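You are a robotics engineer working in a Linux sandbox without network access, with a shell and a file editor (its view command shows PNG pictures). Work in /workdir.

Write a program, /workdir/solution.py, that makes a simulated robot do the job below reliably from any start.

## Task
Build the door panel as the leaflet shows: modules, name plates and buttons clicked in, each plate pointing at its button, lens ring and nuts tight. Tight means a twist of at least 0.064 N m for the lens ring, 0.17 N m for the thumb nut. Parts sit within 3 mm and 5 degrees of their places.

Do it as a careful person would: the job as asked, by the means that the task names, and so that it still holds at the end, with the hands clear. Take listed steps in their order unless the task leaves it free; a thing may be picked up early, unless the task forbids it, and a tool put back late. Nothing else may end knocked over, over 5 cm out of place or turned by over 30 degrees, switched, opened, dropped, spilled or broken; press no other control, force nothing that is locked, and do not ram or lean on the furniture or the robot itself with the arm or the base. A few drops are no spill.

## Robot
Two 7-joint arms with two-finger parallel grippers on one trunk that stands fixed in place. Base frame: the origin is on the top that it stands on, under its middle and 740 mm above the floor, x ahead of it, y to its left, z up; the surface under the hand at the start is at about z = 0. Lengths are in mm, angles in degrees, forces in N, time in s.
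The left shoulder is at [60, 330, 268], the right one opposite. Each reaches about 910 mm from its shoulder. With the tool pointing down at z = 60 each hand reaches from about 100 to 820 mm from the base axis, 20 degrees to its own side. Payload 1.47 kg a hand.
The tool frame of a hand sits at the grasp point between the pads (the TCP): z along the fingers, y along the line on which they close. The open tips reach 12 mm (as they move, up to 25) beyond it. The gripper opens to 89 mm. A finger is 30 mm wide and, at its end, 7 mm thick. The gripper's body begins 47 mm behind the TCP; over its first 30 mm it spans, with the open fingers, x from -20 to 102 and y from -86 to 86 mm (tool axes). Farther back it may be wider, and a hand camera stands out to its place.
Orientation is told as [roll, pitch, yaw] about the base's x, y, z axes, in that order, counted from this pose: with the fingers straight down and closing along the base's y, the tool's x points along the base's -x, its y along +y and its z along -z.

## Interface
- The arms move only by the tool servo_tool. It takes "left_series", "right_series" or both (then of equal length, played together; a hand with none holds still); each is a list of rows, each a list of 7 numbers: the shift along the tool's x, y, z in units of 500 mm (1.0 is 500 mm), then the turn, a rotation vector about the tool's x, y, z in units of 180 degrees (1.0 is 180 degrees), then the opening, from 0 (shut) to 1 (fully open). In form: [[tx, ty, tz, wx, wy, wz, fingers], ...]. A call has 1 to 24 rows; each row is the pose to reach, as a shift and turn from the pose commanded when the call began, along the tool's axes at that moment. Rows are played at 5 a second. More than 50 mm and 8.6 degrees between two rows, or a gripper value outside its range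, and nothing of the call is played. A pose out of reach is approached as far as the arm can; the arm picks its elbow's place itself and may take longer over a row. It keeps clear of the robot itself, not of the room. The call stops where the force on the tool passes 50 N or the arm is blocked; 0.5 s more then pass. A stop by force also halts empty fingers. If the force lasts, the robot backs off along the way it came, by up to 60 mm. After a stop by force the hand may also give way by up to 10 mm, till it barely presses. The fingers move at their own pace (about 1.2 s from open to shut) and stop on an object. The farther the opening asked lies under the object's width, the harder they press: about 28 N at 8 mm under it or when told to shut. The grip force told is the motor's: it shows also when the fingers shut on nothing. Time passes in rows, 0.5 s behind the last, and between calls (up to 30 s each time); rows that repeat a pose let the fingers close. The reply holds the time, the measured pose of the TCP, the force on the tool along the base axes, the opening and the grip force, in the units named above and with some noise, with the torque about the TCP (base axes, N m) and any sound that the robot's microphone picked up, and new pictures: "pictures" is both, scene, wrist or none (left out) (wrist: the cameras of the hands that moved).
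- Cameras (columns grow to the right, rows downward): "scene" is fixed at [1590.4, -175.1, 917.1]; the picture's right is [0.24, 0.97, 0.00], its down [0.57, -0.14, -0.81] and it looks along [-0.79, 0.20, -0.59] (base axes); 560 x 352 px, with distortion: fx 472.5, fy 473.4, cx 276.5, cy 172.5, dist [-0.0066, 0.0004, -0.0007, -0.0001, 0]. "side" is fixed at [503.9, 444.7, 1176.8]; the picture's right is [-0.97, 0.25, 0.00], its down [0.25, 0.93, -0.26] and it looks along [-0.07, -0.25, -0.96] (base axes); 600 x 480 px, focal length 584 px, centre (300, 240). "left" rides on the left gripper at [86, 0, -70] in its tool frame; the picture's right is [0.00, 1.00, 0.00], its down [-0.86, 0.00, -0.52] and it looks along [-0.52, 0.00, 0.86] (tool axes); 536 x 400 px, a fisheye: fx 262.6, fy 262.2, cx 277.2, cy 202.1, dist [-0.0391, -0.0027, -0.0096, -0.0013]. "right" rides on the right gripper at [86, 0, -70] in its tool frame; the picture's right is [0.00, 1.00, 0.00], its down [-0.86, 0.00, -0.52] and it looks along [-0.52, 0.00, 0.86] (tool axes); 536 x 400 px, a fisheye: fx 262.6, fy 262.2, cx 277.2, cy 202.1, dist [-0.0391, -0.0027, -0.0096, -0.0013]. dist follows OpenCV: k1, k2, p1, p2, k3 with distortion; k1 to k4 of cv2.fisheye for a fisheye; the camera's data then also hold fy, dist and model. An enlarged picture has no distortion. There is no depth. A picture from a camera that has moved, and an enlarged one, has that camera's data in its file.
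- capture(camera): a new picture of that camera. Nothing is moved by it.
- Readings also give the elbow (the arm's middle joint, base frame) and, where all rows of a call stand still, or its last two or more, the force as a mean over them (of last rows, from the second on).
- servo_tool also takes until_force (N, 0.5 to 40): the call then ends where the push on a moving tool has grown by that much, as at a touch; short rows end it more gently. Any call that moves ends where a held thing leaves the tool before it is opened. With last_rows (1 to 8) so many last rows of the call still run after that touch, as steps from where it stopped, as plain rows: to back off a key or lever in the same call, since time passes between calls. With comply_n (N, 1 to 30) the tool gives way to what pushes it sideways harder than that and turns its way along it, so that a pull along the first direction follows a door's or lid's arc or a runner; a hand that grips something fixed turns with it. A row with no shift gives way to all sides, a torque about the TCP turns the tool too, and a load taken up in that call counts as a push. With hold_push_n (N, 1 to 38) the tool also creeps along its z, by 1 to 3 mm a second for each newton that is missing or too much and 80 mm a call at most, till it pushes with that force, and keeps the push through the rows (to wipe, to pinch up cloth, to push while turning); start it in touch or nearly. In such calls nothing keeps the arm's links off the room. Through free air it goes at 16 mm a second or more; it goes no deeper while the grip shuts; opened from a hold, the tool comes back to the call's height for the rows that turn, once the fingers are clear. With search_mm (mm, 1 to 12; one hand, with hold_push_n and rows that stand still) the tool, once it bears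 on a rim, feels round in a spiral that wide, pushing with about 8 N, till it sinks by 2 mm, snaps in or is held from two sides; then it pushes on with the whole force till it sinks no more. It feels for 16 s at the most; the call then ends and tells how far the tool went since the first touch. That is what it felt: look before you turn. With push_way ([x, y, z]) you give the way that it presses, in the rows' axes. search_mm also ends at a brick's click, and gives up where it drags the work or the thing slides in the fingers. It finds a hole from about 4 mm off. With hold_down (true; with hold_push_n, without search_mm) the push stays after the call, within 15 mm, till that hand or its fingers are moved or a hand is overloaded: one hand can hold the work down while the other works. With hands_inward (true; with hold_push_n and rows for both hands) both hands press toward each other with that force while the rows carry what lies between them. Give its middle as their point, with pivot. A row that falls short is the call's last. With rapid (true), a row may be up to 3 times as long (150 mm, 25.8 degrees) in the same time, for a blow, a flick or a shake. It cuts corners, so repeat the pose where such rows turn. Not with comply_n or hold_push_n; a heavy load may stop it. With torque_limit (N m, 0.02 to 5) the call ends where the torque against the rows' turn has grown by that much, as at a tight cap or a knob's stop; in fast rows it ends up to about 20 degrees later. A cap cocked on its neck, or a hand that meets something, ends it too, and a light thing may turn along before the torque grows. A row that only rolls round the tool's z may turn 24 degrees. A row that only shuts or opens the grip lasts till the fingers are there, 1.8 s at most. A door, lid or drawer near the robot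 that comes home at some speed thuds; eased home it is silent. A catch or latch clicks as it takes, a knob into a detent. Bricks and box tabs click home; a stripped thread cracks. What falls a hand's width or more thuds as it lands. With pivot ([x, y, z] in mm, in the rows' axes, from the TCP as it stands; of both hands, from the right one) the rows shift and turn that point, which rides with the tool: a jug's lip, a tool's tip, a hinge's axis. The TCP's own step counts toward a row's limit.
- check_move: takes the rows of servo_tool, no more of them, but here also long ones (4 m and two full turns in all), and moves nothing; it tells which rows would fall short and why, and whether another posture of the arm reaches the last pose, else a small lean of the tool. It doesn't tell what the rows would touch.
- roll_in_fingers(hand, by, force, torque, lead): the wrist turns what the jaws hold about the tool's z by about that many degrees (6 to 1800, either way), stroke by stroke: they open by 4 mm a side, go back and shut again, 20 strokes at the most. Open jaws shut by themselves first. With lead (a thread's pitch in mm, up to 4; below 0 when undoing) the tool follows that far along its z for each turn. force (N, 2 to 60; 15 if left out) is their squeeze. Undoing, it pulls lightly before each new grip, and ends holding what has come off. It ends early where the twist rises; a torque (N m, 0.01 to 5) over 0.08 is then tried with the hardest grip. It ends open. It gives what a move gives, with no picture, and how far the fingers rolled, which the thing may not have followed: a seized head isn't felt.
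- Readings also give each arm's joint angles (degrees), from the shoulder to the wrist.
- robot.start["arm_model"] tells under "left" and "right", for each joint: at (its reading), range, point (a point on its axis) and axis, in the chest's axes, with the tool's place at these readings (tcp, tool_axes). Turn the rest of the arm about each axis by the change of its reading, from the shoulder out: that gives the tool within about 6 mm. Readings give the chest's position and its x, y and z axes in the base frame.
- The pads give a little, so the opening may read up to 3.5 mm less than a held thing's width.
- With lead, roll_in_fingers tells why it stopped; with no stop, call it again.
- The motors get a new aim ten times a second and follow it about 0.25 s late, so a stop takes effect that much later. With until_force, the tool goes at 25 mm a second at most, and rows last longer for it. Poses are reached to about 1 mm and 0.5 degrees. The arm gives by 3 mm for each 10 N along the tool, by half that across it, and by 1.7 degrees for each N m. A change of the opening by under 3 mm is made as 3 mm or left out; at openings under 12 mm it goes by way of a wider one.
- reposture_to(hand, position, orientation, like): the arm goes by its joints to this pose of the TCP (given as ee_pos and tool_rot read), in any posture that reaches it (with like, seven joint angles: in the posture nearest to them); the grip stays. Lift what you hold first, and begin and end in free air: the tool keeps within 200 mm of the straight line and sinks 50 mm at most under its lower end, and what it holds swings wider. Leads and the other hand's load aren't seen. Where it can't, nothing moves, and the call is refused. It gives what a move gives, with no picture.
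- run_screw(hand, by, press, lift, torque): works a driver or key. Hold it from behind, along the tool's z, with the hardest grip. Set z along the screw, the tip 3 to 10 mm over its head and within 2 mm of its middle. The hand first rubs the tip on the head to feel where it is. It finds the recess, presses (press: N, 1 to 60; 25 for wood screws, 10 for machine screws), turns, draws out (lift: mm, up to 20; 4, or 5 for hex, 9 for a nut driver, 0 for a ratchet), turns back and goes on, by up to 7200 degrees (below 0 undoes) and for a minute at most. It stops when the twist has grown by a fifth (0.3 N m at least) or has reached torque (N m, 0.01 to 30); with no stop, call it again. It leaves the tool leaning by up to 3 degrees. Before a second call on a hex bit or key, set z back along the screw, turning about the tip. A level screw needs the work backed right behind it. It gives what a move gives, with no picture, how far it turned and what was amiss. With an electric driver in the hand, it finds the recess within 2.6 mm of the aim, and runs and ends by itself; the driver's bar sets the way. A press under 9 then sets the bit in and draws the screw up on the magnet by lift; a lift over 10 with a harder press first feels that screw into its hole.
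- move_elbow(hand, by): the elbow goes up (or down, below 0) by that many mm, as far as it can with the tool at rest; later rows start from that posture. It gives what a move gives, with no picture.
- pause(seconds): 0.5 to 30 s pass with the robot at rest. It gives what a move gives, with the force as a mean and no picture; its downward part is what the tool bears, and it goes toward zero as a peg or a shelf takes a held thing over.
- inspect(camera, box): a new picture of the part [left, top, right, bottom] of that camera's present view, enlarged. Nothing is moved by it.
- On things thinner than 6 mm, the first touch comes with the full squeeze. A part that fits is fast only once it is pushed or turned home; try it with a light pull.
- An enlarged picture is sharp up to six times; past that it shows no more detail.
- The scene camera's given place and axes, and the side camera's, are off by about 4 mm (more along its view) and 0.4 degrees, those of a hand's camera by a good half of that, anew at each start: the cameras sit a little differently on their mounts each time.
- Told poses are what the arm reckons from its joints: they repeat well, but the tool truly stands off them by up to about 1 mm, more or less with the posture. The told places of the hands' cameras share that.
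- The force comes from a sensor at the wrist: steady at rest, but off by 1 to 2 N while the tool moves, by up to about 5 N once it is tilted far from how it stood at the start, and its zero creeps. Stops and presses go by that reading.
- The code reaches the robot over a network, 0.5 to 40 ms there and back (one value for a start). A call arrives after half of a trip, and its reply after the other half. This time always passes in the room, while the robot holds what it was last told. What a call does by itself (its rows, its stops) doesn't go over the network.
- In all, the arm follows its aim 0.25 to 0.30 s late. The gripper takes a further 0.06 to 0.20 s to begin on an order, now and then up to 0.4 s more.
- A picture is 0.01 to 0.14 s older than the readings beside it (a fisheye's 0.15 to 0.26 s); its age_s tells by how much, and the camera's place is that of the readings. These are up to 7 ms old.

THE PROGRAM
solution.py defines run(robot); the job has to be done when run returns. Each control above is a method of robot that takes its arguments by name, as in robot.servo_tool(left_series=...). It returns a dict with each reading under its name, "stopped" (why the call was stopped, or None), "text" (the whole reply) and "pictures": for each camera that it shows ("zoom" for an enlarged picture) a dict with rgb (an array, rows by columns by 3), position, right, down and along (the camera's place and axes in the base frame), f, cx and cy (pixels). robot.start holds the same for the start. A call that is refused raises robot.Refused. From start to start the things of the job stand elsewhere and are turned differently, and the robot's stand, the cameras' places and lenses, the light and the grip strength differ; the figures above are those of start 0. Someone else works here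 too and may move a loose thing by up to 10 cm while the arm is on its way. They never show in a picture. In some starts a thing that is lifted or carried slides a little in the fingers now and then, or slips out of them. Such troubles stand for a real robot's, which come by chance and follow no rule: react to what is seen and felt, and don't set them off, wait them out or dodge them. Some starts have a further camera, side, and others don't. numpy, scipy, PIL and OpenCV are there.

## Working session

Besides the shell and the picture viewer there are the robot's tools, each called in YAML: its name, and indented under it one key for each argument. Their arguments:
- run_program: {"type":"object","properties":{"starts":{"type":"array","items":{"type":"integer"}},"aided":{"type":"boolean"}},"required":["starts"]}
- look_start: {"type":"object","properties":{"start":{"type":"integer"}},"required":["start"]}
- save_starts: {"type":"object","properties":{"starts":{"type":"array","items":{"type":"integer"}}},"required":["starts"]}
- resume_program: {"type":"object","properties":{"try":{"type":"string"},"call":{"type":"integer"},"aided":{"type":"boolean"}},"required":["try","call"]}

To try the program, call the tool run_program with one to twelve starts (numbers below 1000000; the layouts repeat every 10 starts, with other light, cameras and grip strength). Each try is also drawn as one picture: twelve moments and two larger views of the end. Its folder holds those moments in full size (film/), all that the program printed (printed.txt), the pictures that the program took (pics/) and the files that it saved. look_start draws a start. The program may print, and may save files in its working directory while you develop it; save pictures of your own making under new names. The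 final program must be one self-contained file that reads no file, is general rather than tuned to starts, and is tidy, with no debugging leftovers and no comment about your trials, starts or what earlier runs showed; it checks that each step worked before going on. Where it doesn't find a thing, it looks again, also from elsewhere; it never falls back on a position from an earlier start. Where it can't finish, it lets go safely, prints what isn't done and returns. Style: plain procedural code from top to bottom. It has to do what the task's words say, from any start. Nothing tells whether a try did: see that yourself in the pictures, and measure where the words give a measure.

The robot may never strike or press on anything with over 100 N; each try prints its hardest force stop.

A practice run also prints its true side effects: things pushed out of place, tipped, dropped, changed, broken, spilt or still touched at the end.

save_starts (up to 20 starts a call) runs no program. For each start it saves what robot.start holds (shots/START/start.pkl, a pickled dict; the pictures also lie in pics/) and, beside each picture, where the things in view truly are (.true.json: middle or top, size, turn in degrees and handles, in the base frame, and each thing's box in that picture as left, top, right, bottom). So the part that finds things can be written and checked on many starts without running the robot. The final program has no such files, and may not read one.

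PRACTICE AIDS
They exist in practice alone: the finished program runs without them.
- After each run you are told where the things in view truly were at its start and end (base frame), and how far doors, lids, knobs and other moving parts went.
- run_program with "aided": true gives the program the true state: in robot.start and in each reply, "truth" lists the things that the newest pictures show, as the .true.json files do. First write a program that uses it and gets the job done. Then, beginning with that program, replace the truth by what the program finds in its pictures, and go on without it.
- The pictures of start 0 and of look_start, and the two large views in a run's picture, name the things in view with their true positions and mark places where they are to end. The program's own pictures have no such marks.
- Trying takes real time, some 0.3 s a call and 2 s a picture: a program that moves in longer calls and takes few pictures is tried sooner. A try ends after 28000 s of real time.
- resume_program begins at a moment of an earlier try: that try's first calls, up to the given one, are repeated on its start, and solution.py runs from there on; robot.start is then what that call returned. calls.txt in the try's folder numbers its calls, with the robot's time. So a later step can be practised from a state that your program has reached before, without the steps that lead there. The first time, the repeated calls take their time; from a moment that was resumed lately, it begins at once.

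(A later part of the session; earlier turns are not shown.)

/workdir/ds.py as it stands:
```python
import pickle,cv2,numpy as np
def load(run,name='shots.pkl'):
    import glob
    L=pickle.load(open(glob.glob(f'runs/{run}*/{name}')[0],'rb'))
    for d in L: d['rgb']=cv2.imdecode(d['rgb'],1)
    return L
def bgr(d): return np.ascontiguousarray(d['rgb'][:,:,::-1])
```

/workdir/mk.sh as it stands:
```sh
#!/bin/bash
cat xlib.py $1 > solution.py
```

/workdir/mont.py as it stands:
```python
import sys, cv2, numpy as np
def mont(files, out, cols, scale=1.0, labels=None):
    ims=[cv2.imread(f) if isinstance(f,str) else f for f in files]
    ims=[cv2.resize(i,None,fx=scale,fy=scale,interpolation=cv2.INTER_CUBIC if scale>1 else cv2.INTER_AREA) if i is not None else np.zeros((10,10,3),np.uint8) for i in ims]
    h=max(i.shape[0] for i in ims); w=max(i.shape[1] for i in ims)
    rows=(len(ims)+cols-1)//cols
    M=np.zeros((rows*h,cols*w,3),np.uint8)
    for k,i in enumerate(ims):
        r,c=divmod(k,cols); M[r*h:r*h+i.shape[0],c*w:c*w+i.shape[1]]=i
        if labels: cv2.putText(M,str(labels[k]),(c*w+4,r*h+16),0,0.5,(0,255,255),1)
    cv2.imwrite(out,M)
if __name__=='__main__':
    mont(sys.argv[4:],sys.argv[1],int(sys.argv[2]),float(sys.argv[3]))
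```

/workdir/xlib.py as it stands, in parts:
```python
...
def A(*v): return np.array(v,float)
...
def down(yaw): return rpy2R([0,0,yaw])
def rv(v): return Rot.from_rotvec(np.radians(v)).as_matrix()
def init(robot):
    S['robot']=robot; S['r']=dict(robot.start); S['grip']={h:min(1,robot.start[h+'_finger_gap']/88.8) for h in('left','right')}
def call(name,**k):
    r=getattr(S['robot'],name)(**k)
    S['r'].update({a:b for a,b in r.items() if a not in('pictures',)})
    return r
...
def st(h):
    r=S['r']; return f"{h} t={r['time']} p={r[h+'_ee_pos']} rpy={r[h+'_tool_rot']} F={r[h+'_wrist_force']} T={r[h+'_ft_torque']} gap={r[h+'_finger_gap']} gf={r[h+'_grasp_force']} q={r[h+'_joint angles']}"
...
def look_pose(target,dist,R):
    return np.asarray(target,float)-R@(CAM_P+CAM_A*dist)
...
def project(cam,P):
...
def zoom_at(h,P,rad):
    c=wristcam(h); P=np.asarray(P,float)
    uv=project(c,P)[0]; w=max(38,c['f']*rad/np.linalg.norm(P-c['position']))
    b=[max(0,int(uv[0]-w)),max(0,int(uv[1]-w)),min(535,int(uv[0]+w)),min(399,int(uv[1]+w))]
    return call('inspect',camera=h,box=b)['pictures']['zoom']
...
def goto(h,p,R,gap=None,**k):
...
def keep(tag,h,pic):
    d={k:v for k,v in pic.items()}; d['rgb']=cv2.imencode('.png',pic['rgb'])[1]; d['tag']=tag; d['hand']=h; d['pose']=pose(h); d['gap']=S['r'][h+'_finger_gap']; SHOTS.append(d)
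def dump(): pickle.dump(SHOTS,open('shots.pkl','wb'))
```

View /workdir/v/a.png

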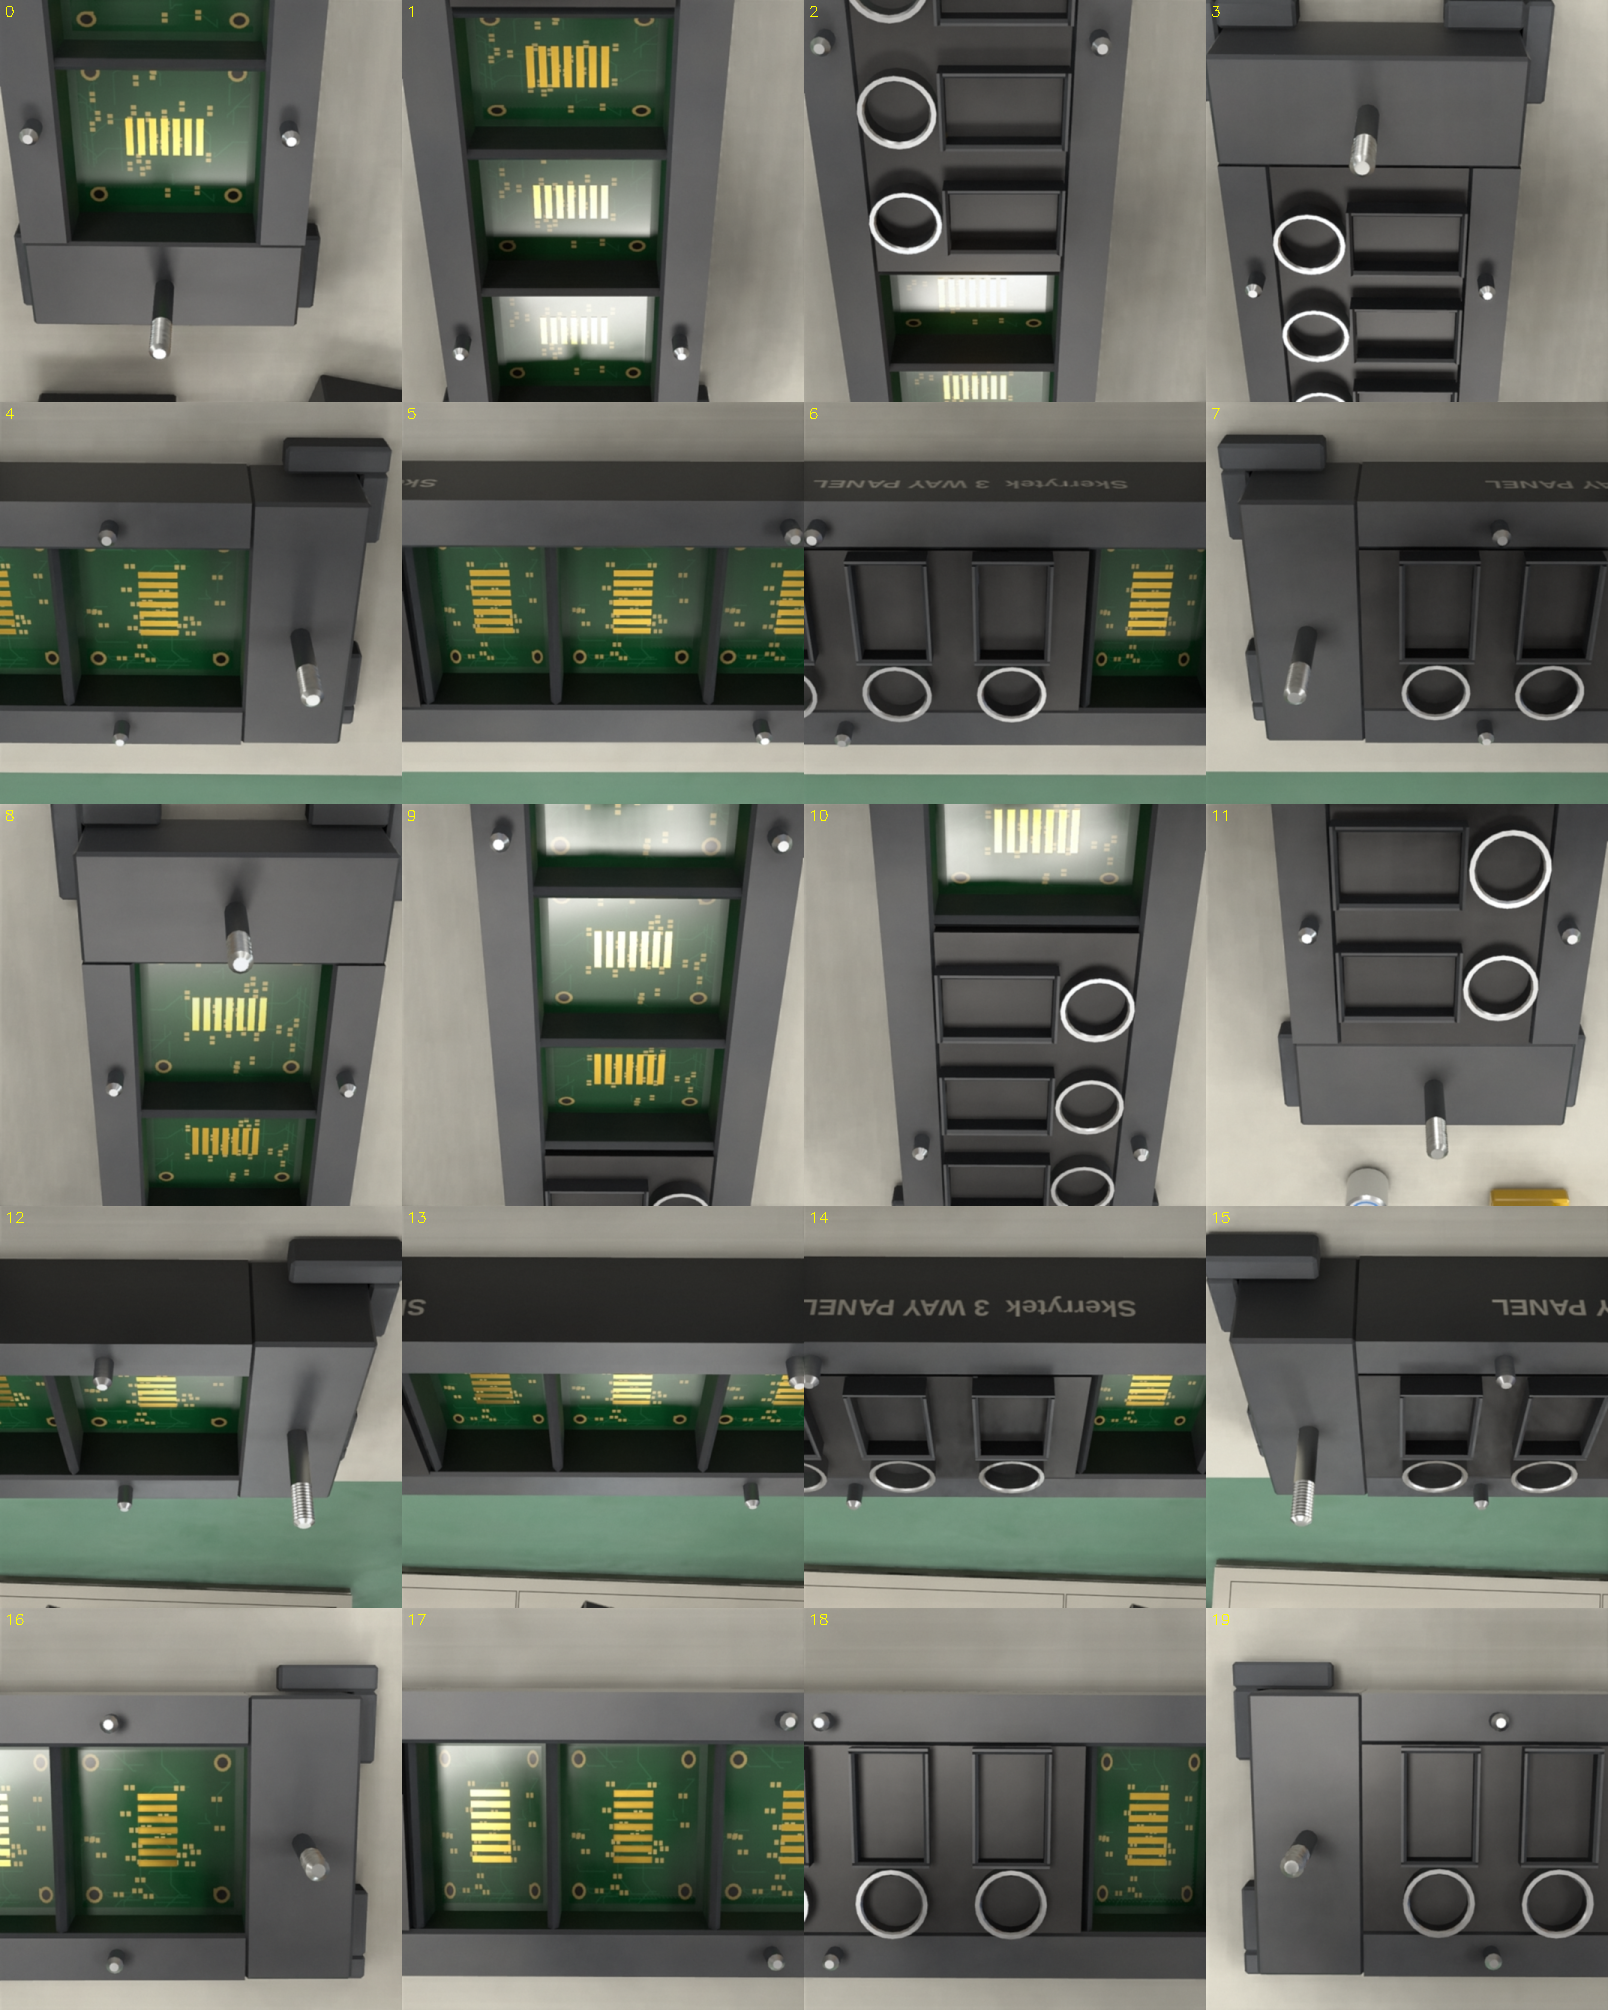

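View /workdir/v/b.png

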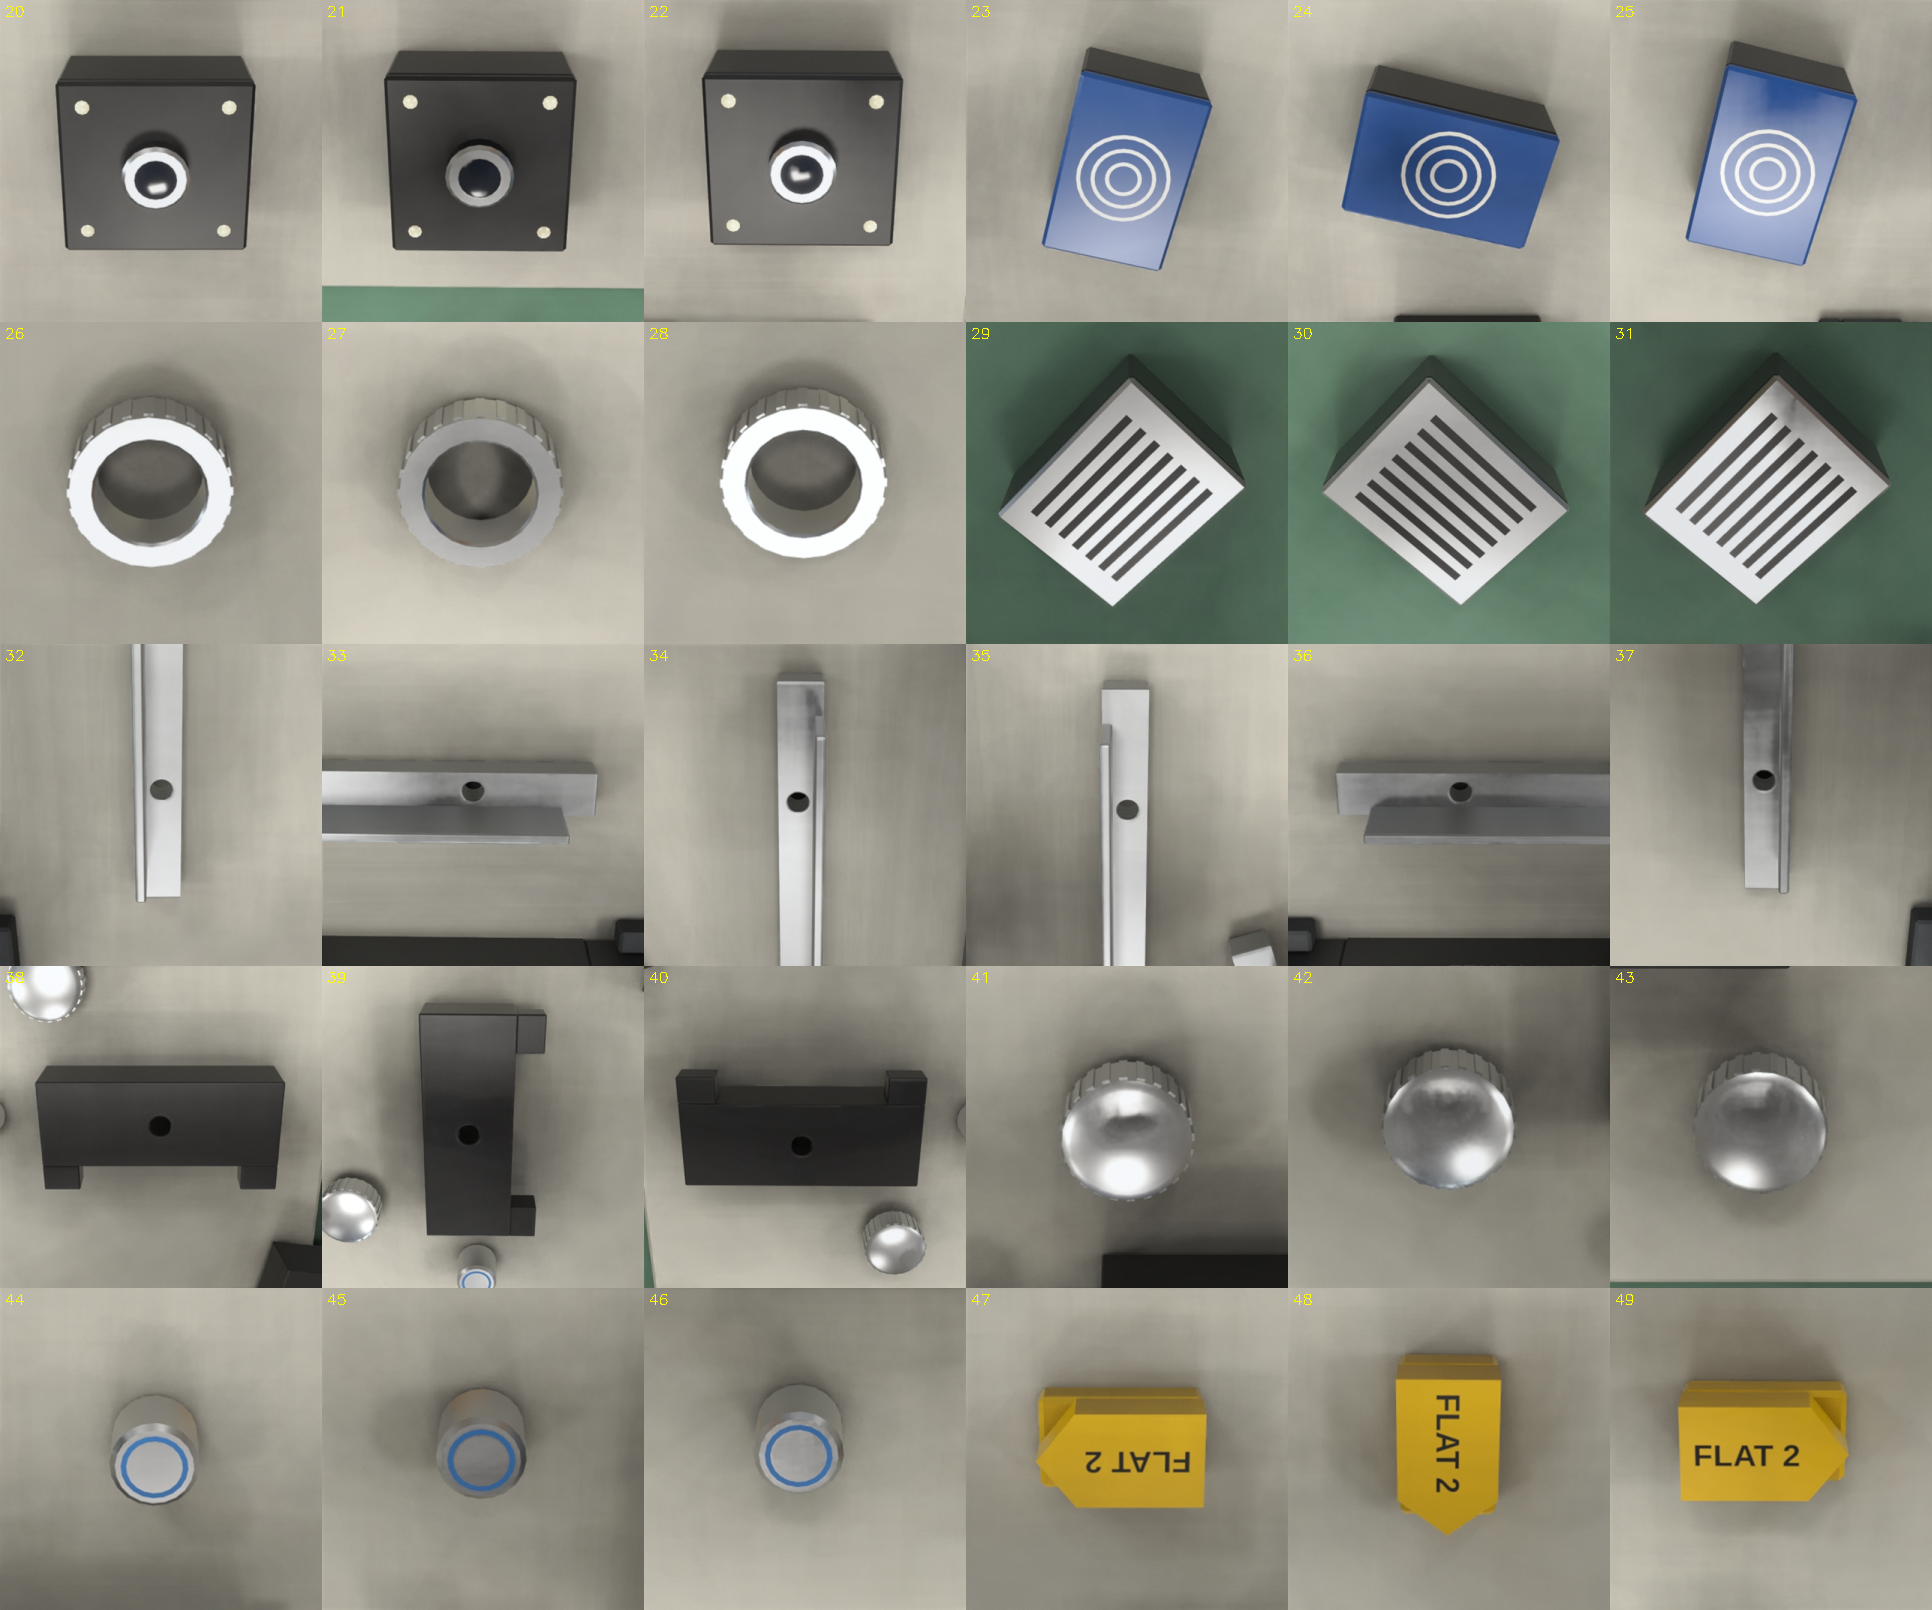

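```bash
cd /workdir && cat > ba0.py <<'E'
from ds import *; from xlib import *
from scipy.optimize import least_squares
L=load('007')
obs={'studA':[(159,353),(313,699),(241,963),(304,1524),(318,1869)],
'studB':[(1362,167),(1296,697),(1438,1152),(1301,1519),(1291,1868)],
'pinA_far':[(291,140),(681,353),(105,540),(113,1089),(498,844),(102,1384),(108,1724)],
'pinA_near':[(27,136),(459,353),(120,740),(349,1090),(783,845),(124,1506),(114,1967)],
'pinB_far':[(1102,48),(1487,293),(1501,538),(1307,936),(919,1154),(1506,1381),(1500,1722)],
'pinB_near':[(818,47),(1252,291),(1486,739),(1572,937),(1142,1155),(1481,1503),(1493,1962)],
'ring1':[(905,223),(1011,694),(1097,1009),(1011,1476),(1010,1904)],
'ring2':[(896,112),(897,694),(1089,1106),(902,1475),(891,1904),(1510,869),(1315,336)],
'ring3':[(1308,244),(1435,692),(1500,988),(1435,1475),(1438,1902)],
'cornA_far':[(296,324),(367,505),(77,854),(376,1344),(362,1699)],
'cornA_near':[(34,323),(340,741),(400,856),(331,1494),(354,1977)],
'cornB_far':[(1527,59),(1242,503),(1302,1123),(1231,1338),(1250,1695)],
'cornB_near':[(1268,739),(1565,1124),(1275,1493),(1259,1972)],
'pockA_far':[(258,243),(250,548),(132,964),(250,1375),(246,1745)],
'pockA_near':[(68,242),(242,707),(335,964),(240,1475),(245,1931)],
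}
def corrected(d,x):
    p,R=d['pose']; c=dict(d); Q=R@rv(x[3:6])@R.T
    c['position']=d['position']+R@x[:3]
    for k in('right','down','along'): c[k]=Q@d[k]
    return c
def view(u,v): return int(v//402)*4+int(u//402),np.array([(u%402+.5)/.75-.5,(v%402+.5)/.75-.5])
def res(x):
    r=[]
    for i,(k,o) in enumerate(obs.items()):
        for u,v in o:
            j,uv=view(u,v); r+=list(project(corrected(L[j],x),x[6+3*i:9+3*i])[0]-uv)
    return np.array(r+list(x[:3]/3)+list(x[3:6]/.3))
if __name__=='__main__':
    s=least_squares(res,np.r_[np.zeros(6),np.tile([431,7,35],len(obs))],loss='soft_l1',f_scale=2)
    print(s.x[:6].round(2),np.sqrt(np.mean(s.fun**2)))
    P=dict(zip(obs,s.x[6:].reshape(-1,3)))
    C=(P['studA']+P['studB'])/2; C[2]=0; u=P['studB']-P['studA']; yaw=np.degrees(np.arctan2(u[1],u[0])); print(C,yaw)
    for k,p in P.items(): print(k,(rv([0,0,-yaw])@(p-C)).round(1))
    np.save('cal7.npy',np.r_[s.x[:6],C,yaw])
E
python3 ba0.py
```

```text
[ 0.12  0.62 -1.01 -0.07 -0.39 -0.08] 1.1942512126788425
[424.99660098  -1.14335921   0.        ] 134.96655525314458
studA [-144.     0.    67.9]
studB [144.   -0.   67.4]
pinA_far [-89.9 -34.7  45.3]
pinA_near [-89.8  34.8  44.8]
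pinB_far [ 89.9 -34.7  45. ]
pinB_near [90.1 34.7 44.9]
ring1 [38.  17.1 43.7]
ring2 [72.  17.1 43.6]
ring3 [106.1  17.1  43.6]
cornA_far [-159.4  -41.1   37.4]
cornA_near [-160.1   41.8   37.1]
cornB_far [159.2 -41.4  36.8]
cornB_near [159.8  41.7  37. ]
pockA_far [-128.   -28.2   37.6]
pockA_near [-128.    28.    37.1]
```

```bash
cd /workdir && cat > ortho.py <<'E'
from ba0 import *
from mont import mont
cal=np.load('cal7.npy'); V=[corrected(d,cal) for d in L]
def ortho(d,O,ex,ey,xr,yr,s=5,grid=10):
    xs=np.arange(xr[0],xr[1],1/s); ys=np.arange(yr[1],yr[0],-1/s); X,Y=np.meshgrid(xs,ys)
    uv=project(d,O+X.reshape(-1,1)*ex+Y.reshape(-1,1)*ey).reshape(*X.shape,2).astype(np.float32)
    im=cv2.remap(bgr(d),uv[...,0],uv[...,1],cv2.INTER_LINEAR)
    im=(255*(im/255.)**0.65).astype(np.uint8)
    for x in range(int(np.ceil(xr[0]/grid))*grid,xr[1],grid):
        cv2.putText(im,str(x),(int((x-xr[0])*s)+1,10),0,0.33,(0,255,255))
        for y in range(int(np.ceil(yr[0]/grid))*grid,yr[1],grid):
            cv2.drawMarker(im,(int(round((x-xr[0])*s)),int(round((yr[1]-y)*s))),(0,0,255),cv2.MARKER_CROSS,5)
    for y in range(int(np.ceil(yr[0]/grid))*grid,yr[1],grid): cv2.putText(im,str(y),(0,int((yr[1]-y)*s)-2),0,0.33,(0,255,255))
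    return im
Rc=rv([0,0,cal[9]]); C=cal[6:9]
if __name__=='__main__':
    ims=[ortho(V[i],C+A(0,0,z),Rc[:,0],Rc[:,1],(x-50,x+50),(-48,48),6) for i,x,z in((16,-115,37.5),(17,-40,37.5),(18,40,43.7),(1,-40,35),(9,-40,35),(19,115,43.7))]
    mont(ims,'v/a.png',3)
E
python3 ortho.py
```

```text
(no output)
```

View /workdir/v/a.png

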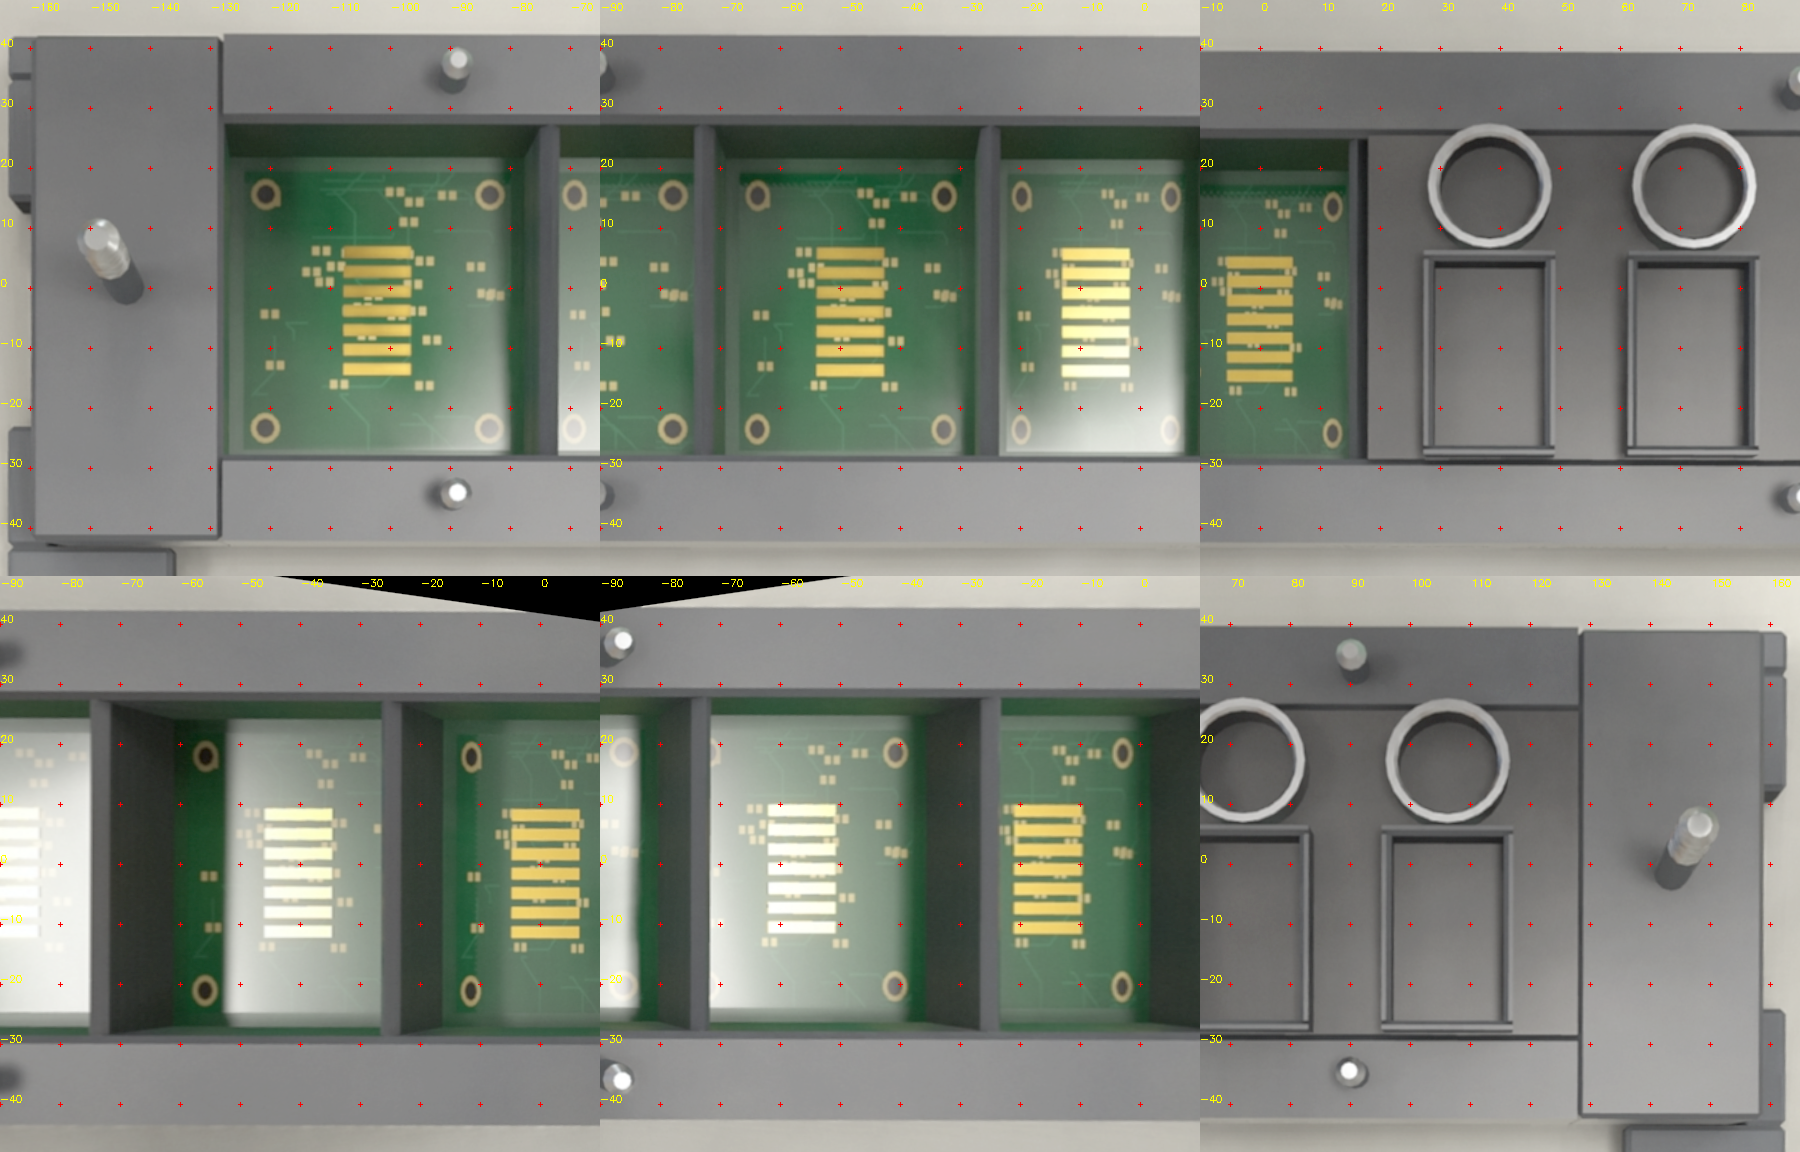

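```bash
cd /workdir && cat > o2.py <<'E'
from ortho import *
def o(i,c,yaw,z,xr,yr,s,grid=5):
    R=rv([0,0,yaw]); return ortho(V[i],A(*c,z),R[:,0],R[:,1],xr,yr,s,grid)
ims=[o(20,(580.3,-191),135,38,(-30,30),(-30,30),8),o(20,(580.3,-191),135,44,(-15,15),(-15,15),16),o(24,(641,-120),-149,38,(-30,30),(-30,30),8),o(29,(500,-300),2,30,(-30,30),(-30,30),8),
o(26,(701,-214),0,19,(-17,17),(-17,17),14),o(41,(228,313),0,22,(-15,15),(-15,15),16),o(44,(290,167),0,24,(-15,15),(-15,15),16),o(47,(237,131),135,23,(-20,20),(-20,20),12),
o(38,(291,303),135,28,(-48,48),(-48,48),5,10),o(39,(291,303),135,28,(-48,48),(-48,48),5,10),o(33,(494,70),135,16,(-135,-75),(-30,30),8),o(34,(494,70),135,16,(-135,-75),(-30,30),8)]
mont(ims,'v/a.png',4)
E
python3 o2.py
cat > e5.py <<'E'
def run(robot):
    init(robot)
    goto('left',[300,560,350],down(90))
    h='right'
    goto(h,[500,0,250],down(-135))
    for name,t,rad,yaws in (('camera',[580,-191,28],40,(-225,)),('ring',[701,-214,14],22,(-135,)),('rail',[571,-7,23],30,(-135,-225)),('yellow',[237,131,16],22,(-225,)),('button',[290,167,16],22,(-135,))):
        for yaw in yaws:
            R=down(yaw)@rv([0,-28,0]); p=look_pose(t,190,R)
            goto(h,p+A(0,0,120),R);goto(h,p,R); print(st(h)); keep(name,h,zoom_at(h,t,rad)); goto(h,p+A(0,0,120),R)
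    goto(h,[600,-300,350],down(-135))
    h='left'
    for name,t,rad,yaws in (('block',[410,304,16],50,(135,45,225)),('nut',[258,415,11],22,(135,225,300)),('nut',[228,313,16],22,(180,))):
        for yaw in yaws:
            R=down(yaw)@rv([0,-25,0]); p=look_pose(t,190,R)
            goto(h,p+A(0,0,120),R);goto(h,p,R); print(st(h)); keep(name,h,zoom_at(h,t,rad)); goto(h,p+A(0,0,120),R)
    # the other hand
    goto('left',[500,250,330],down(-90)@rv([0,-50,0]))
    goto('right',[500,-150,200],down(-180))
    keep('hand','left',zoom_at('left',[500,-150,300],200))
    goto('right',[500,-150,200],down(-90),gap=20)
    call('pause',seconds=1.5)
    keep('hand','left',zoom_at('left',[500,-150,300],200))
    goto('right',[500,-150,200],down(-270),gap=88)
    keep('hand','left',zoom_at('left',[500,-150,300],200))
    dump()
E
./mk.sh e5.py
```

```text
(no output)
```

View /workdir/v/a.png

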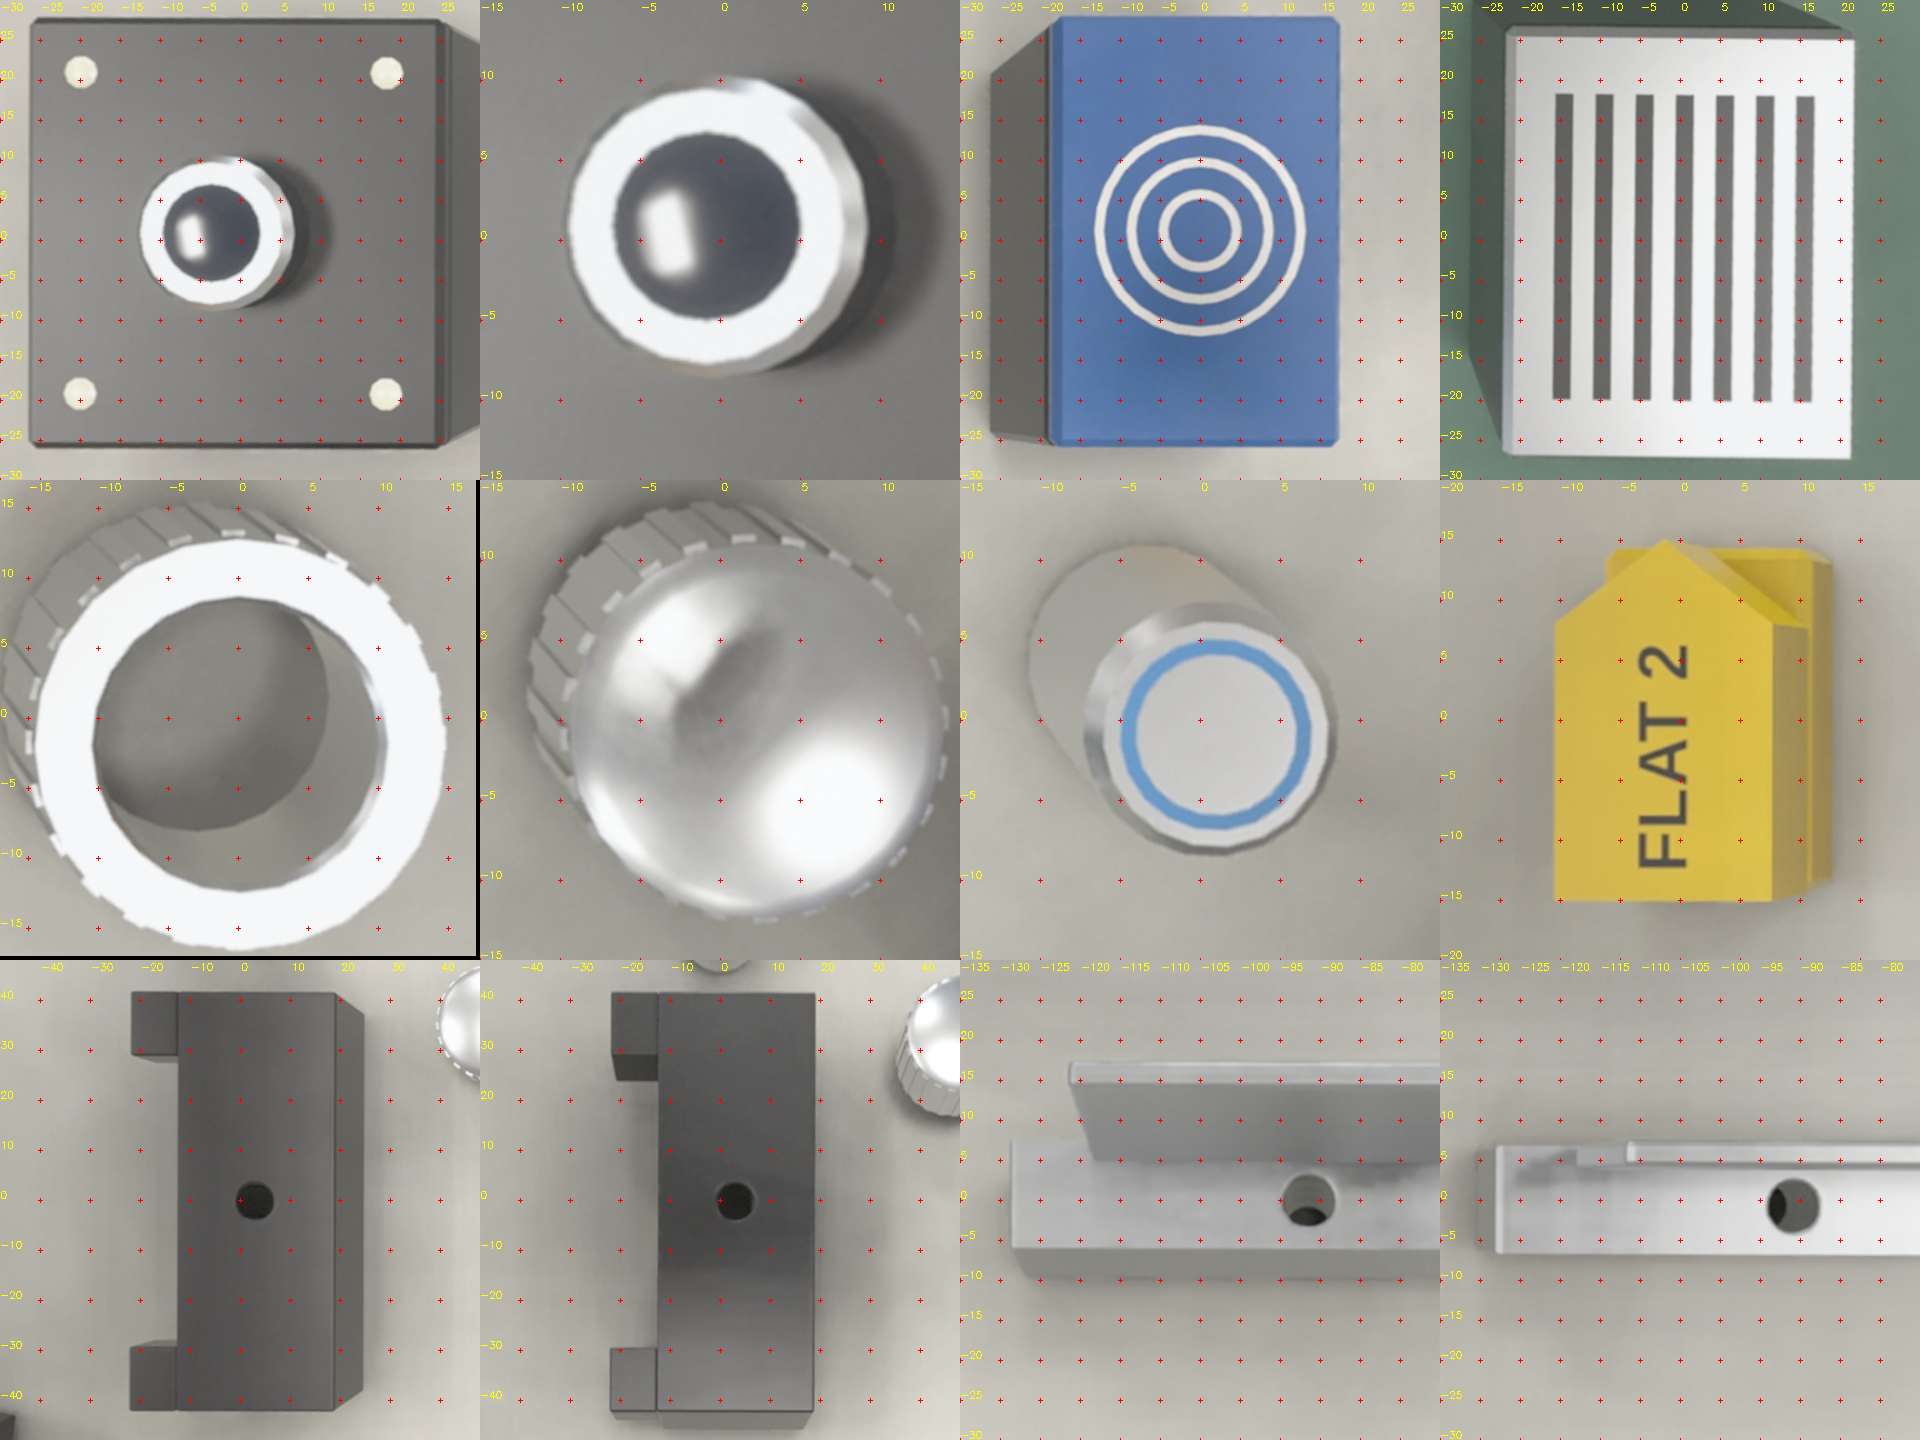

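run_program:
  starts: [1]

```text
start 1: the program ran to its end; ended at 110 s after 66 calls; force stops 0; side effects: none; picture: runs/008_start1/film.png
truly, at the start (base frame, mm): side rail middle [494.0, 70.0, 23.0], turned 135.0 degrees; end block middle [410.0, 304.0, 16.0], turned 123.0 degrees; side rail middle [610.0, 71.0, 23.0], turned -26.0 degrees; end block middle [291.0, 303.0, 18.0], turned 135.0 degrees; camera module middle [580.0, -191.0, 26.0], turned 135.0 degrees; speaker module middle [500.0, -300.0, 15.0], turned 2.0 degrees; reader module middle [641.0, -120.0, 23.0], turned -149.0 degrees; lens ring middle [701.0, -214.0, 14.0], turned -59.0 degrees; white name plate middle [65.0, 210.0, 9.0], turned 65.0 degrees; call button middle [290.0, 167.0, 16.0], turned 42.0 degrees; yellow name plate middle [237.0, 131.0, 16.0], turned 135.0 degrees; call button middle [243.0, 257.0, 16.0], turned -54.0 degrees; green name plate middle [194.0, 173.0, 16.0], turned 135.0 degrees; call button middle [151.0, 269.0, 16.0], turned -112.0 degrees; thumb nut middle [228.0, 313.0, 16.0], turned -117.0 degrees; thumb nut middle [258.0, 415.0, 11.0], turned -141.0 degrees
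truly, at the end (base frame, mm): side rail middle [494.0, 70.0, 23.0], turned 135.0 degrees; end block middle [410.0, 304.0, 16.0], turned 123.0 degrees; side rail middle [610.0, 71.0, 23.0], turned -26.0 degrees; end block middle [291.0, 303.0, 18.0], turned 135.0 degrees; camera module middle [580.0, -191.0, 26.0], turned 135.0 degrees; speaker module middle [500.0, -300.0, 15.0], turned 2.0 degrees; reader module middle [641.0, -120.0, 23.0], turned -149.0 degrees; lens ring middle [701.0, -214.0, 14.0], turned -59.0 degrees; white name plate middle [65.0, 210.0, 9.0], turned 65.0 degrees; call button middle [290.0, 167.0, 16.0], turned 42.0 degrees; yellow name plate middle [237.0, 131.0, 16.0], turned 135.0 degrees; call button middle [243.0, 257.0, 16.0], turned -54.0 degrees; green name plate middle [194.0, 173.0, 16.0], turned 135.0 degrees; call button middle [151.0, 269.0, 16.0], turned -112.0 degrees; thumb nut middle [228.0, 313.0, 16.0], turned -117.0 degrees; thumb nut middle [258.0, 415.0, 11.0], turned -141.0 degrees
.1, -27.9, 135.0] F=[0.5, -0.1, -0.5] T=[0.03, 0.09, -0.04] gap=88.8 gf=0.1 q=[14.0, 42.9, -17.5, 77.5, 30.9, 84.0, 34.3]
STOP stopped in row 6 (right hand): the arm was blocked (upper arm on something outside); the commanded pose is now the measured one
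STOP stopped in row 2 (right hand): the arm was blocked (upper arm on something outside); the commanded pose is now the measured one
right t=23.3 p=[650.0, -212.9, 245.1] rpy=[-1.6, -19.9, 166.2] F=[0.0, 0.2, -0.1] T=[-0.04, -0.01, -0.03] gap=88.8 gf=0.0 q=[10.9, 54.5, -12.1, 31.3, 18.2, 113.0, 20.8]
STOP stopped in row 2 (right hand): the arm was blocked (upper arm on something outside); the commanded pose is now the measured one
right t=26.6 p=[630.1, -109.7, 193.5] rpy=[0.9, -19.6, -168.6] F=[0.2, -0.1, -0.3] T=[0.01, 0.03, -0.04] gap=88.8 gf=0.1 q=[21.5, 62.5, -5.8, 24.6, 7.0, 112.5, 7.9]
right t=31.4 p=[609.0, -45.0, 98.5] rpy=[0.3, -28.1, 135.1] F=[0.0, -0.3, -0.2] T=[0.03, 0.0, -0.08] gap=88.8 gf=0.0 q=[19.3, 47.7, -1.4, 69.7, 26.4, 77.9, 53.9]
right t=36.8 p=[274.6, 92.3, 93.0] rpy=[0.1, -27.8, 135.1] F=[0.2, -0.2, -0.3] T=[0.03, 0.05, -0.06] gap=88.8 gf=0.1 q=[39.7, 12.0, 14.5, 129.9, 39.1, 41.0, 68.2]
right t=42.9 p=[327.3, 205.0, 93.1] rpy=[-0.1, -28.0, -135.2] F=[-0.1, 0.7, -0.3] T=[-0.11, 0.01, 0.01] gap=88.8 gf=0.0 q=[55.6, 67.5, 14.8, 34.0, -4.6, 105.9, 19.7]
left t=51.6 p=[445.2, 268.2, 95.2] rpy=[0.2, -24.8, 135.0] F=[-0.3, 0.0, 0.0] T=[0.01, -0.05, -0.02] gap=88.8 gf=0.1 q=[16.9, 12.7, -1.4, 123.5, -12.5, 66.3, -22.2]
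left t=57.8 p=[374.7, 267.7, 95.2] rpy=[0.0, -25.1, 45.0] F=[0.7, 0.1, 0.2] T=[-0.02, 0.1, 0.03] gap=88.8 gf=0.0 q=[21.7, -19.4, -1.9, 164.2, -46.5, 32.9, -75.9]
left t=66.9 p=[445.6, 339.2, 95.4] rpy=[0.1, -25.1, -135.1] F=[-0.2, 0.3, 0.2] T=[-0.02, -0.03, 0.02] gap=88.8 gf=0.0 q=[1.8, 11.1, -11.3, 126.0, 18.2, 65.1, 24.3]
left t=73.1 p=[292.9, 379.4, 90.0] rpy=[0.2, -25.1, 134.9] F=[-0.4, 0.0, -0.3] T=[0.01, -0.03, -0.01] gap=88.8 gf=0.1 q=[11.8, -16.7, -10.1, 158.3, -22.6, 59.6, -27.2]
left t=79.2 p=[293.4, 450.2, 89.6] rpy=[-0.2, -25.0, -134.9] F=[-0.4, 0.1, 0.0] T=[-0.01, -0.06, 0.03] gap=88.8 gf=0.0 q=[-10.3, -6.7, -21.3, 147.8, 3.7, 62.8, 11.6]
left t=85.0 p=[232.7, 458.5, 90.0] rpy=[0.1, -25.0, -60.0] F=[0.4, 0.3, 0.4] T=[-0.02, 0.08, -0.03] gap=88.8 gf=0.0 q=[-34.2, -33.3, -26.1, 170.9, 11.1, 51.0, 57.1]
left t=92.0 p=[278.9, 314.0, 95.0] rpy=[-0.2, -25.2, -179.9] F=[-0.8, 0.1, -0.3] T=[-0.01, -0.07, 0.0] gap=88.8 gf=0.1 q=[9.0, -14.6, -6.0, 154.8, -0.2, 64.8, 3.7]
```

```bash
cd /workdir && python3 - <<'E'
from ds import *; from mont import mont
import glob
L=load('008')
mont([bgr(d) for d in L]+sorted(glob.glob('runs/008_start1/film/*'))[2:4],'v/a.png',6,0.6,list(range(30)))
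print(sorted(glob.glob('runs/008_start1/film/*')))
E
```

```text
['runs/008_start1/film/00_0s.png', 'runs/008_start1/film/01_16s.png', 'runs/008_start1/film/02_22s.png', 'runs/008_start1/film/03_33s.png', 'runs/008_start1/film/04_44s.png', 'runs/008_start1/film/05_50s.png', 'runs/008_start1/film/06_64s.png', 'runs/008_start1/film/07_72s.png', 'runs/008_start1/film/08_84s.png', 'runs/008_start1/film/09_97s.png', 'runs/008_start1/film/10_102s.png', 'runs/008_start1/film/11_110s.png']
```

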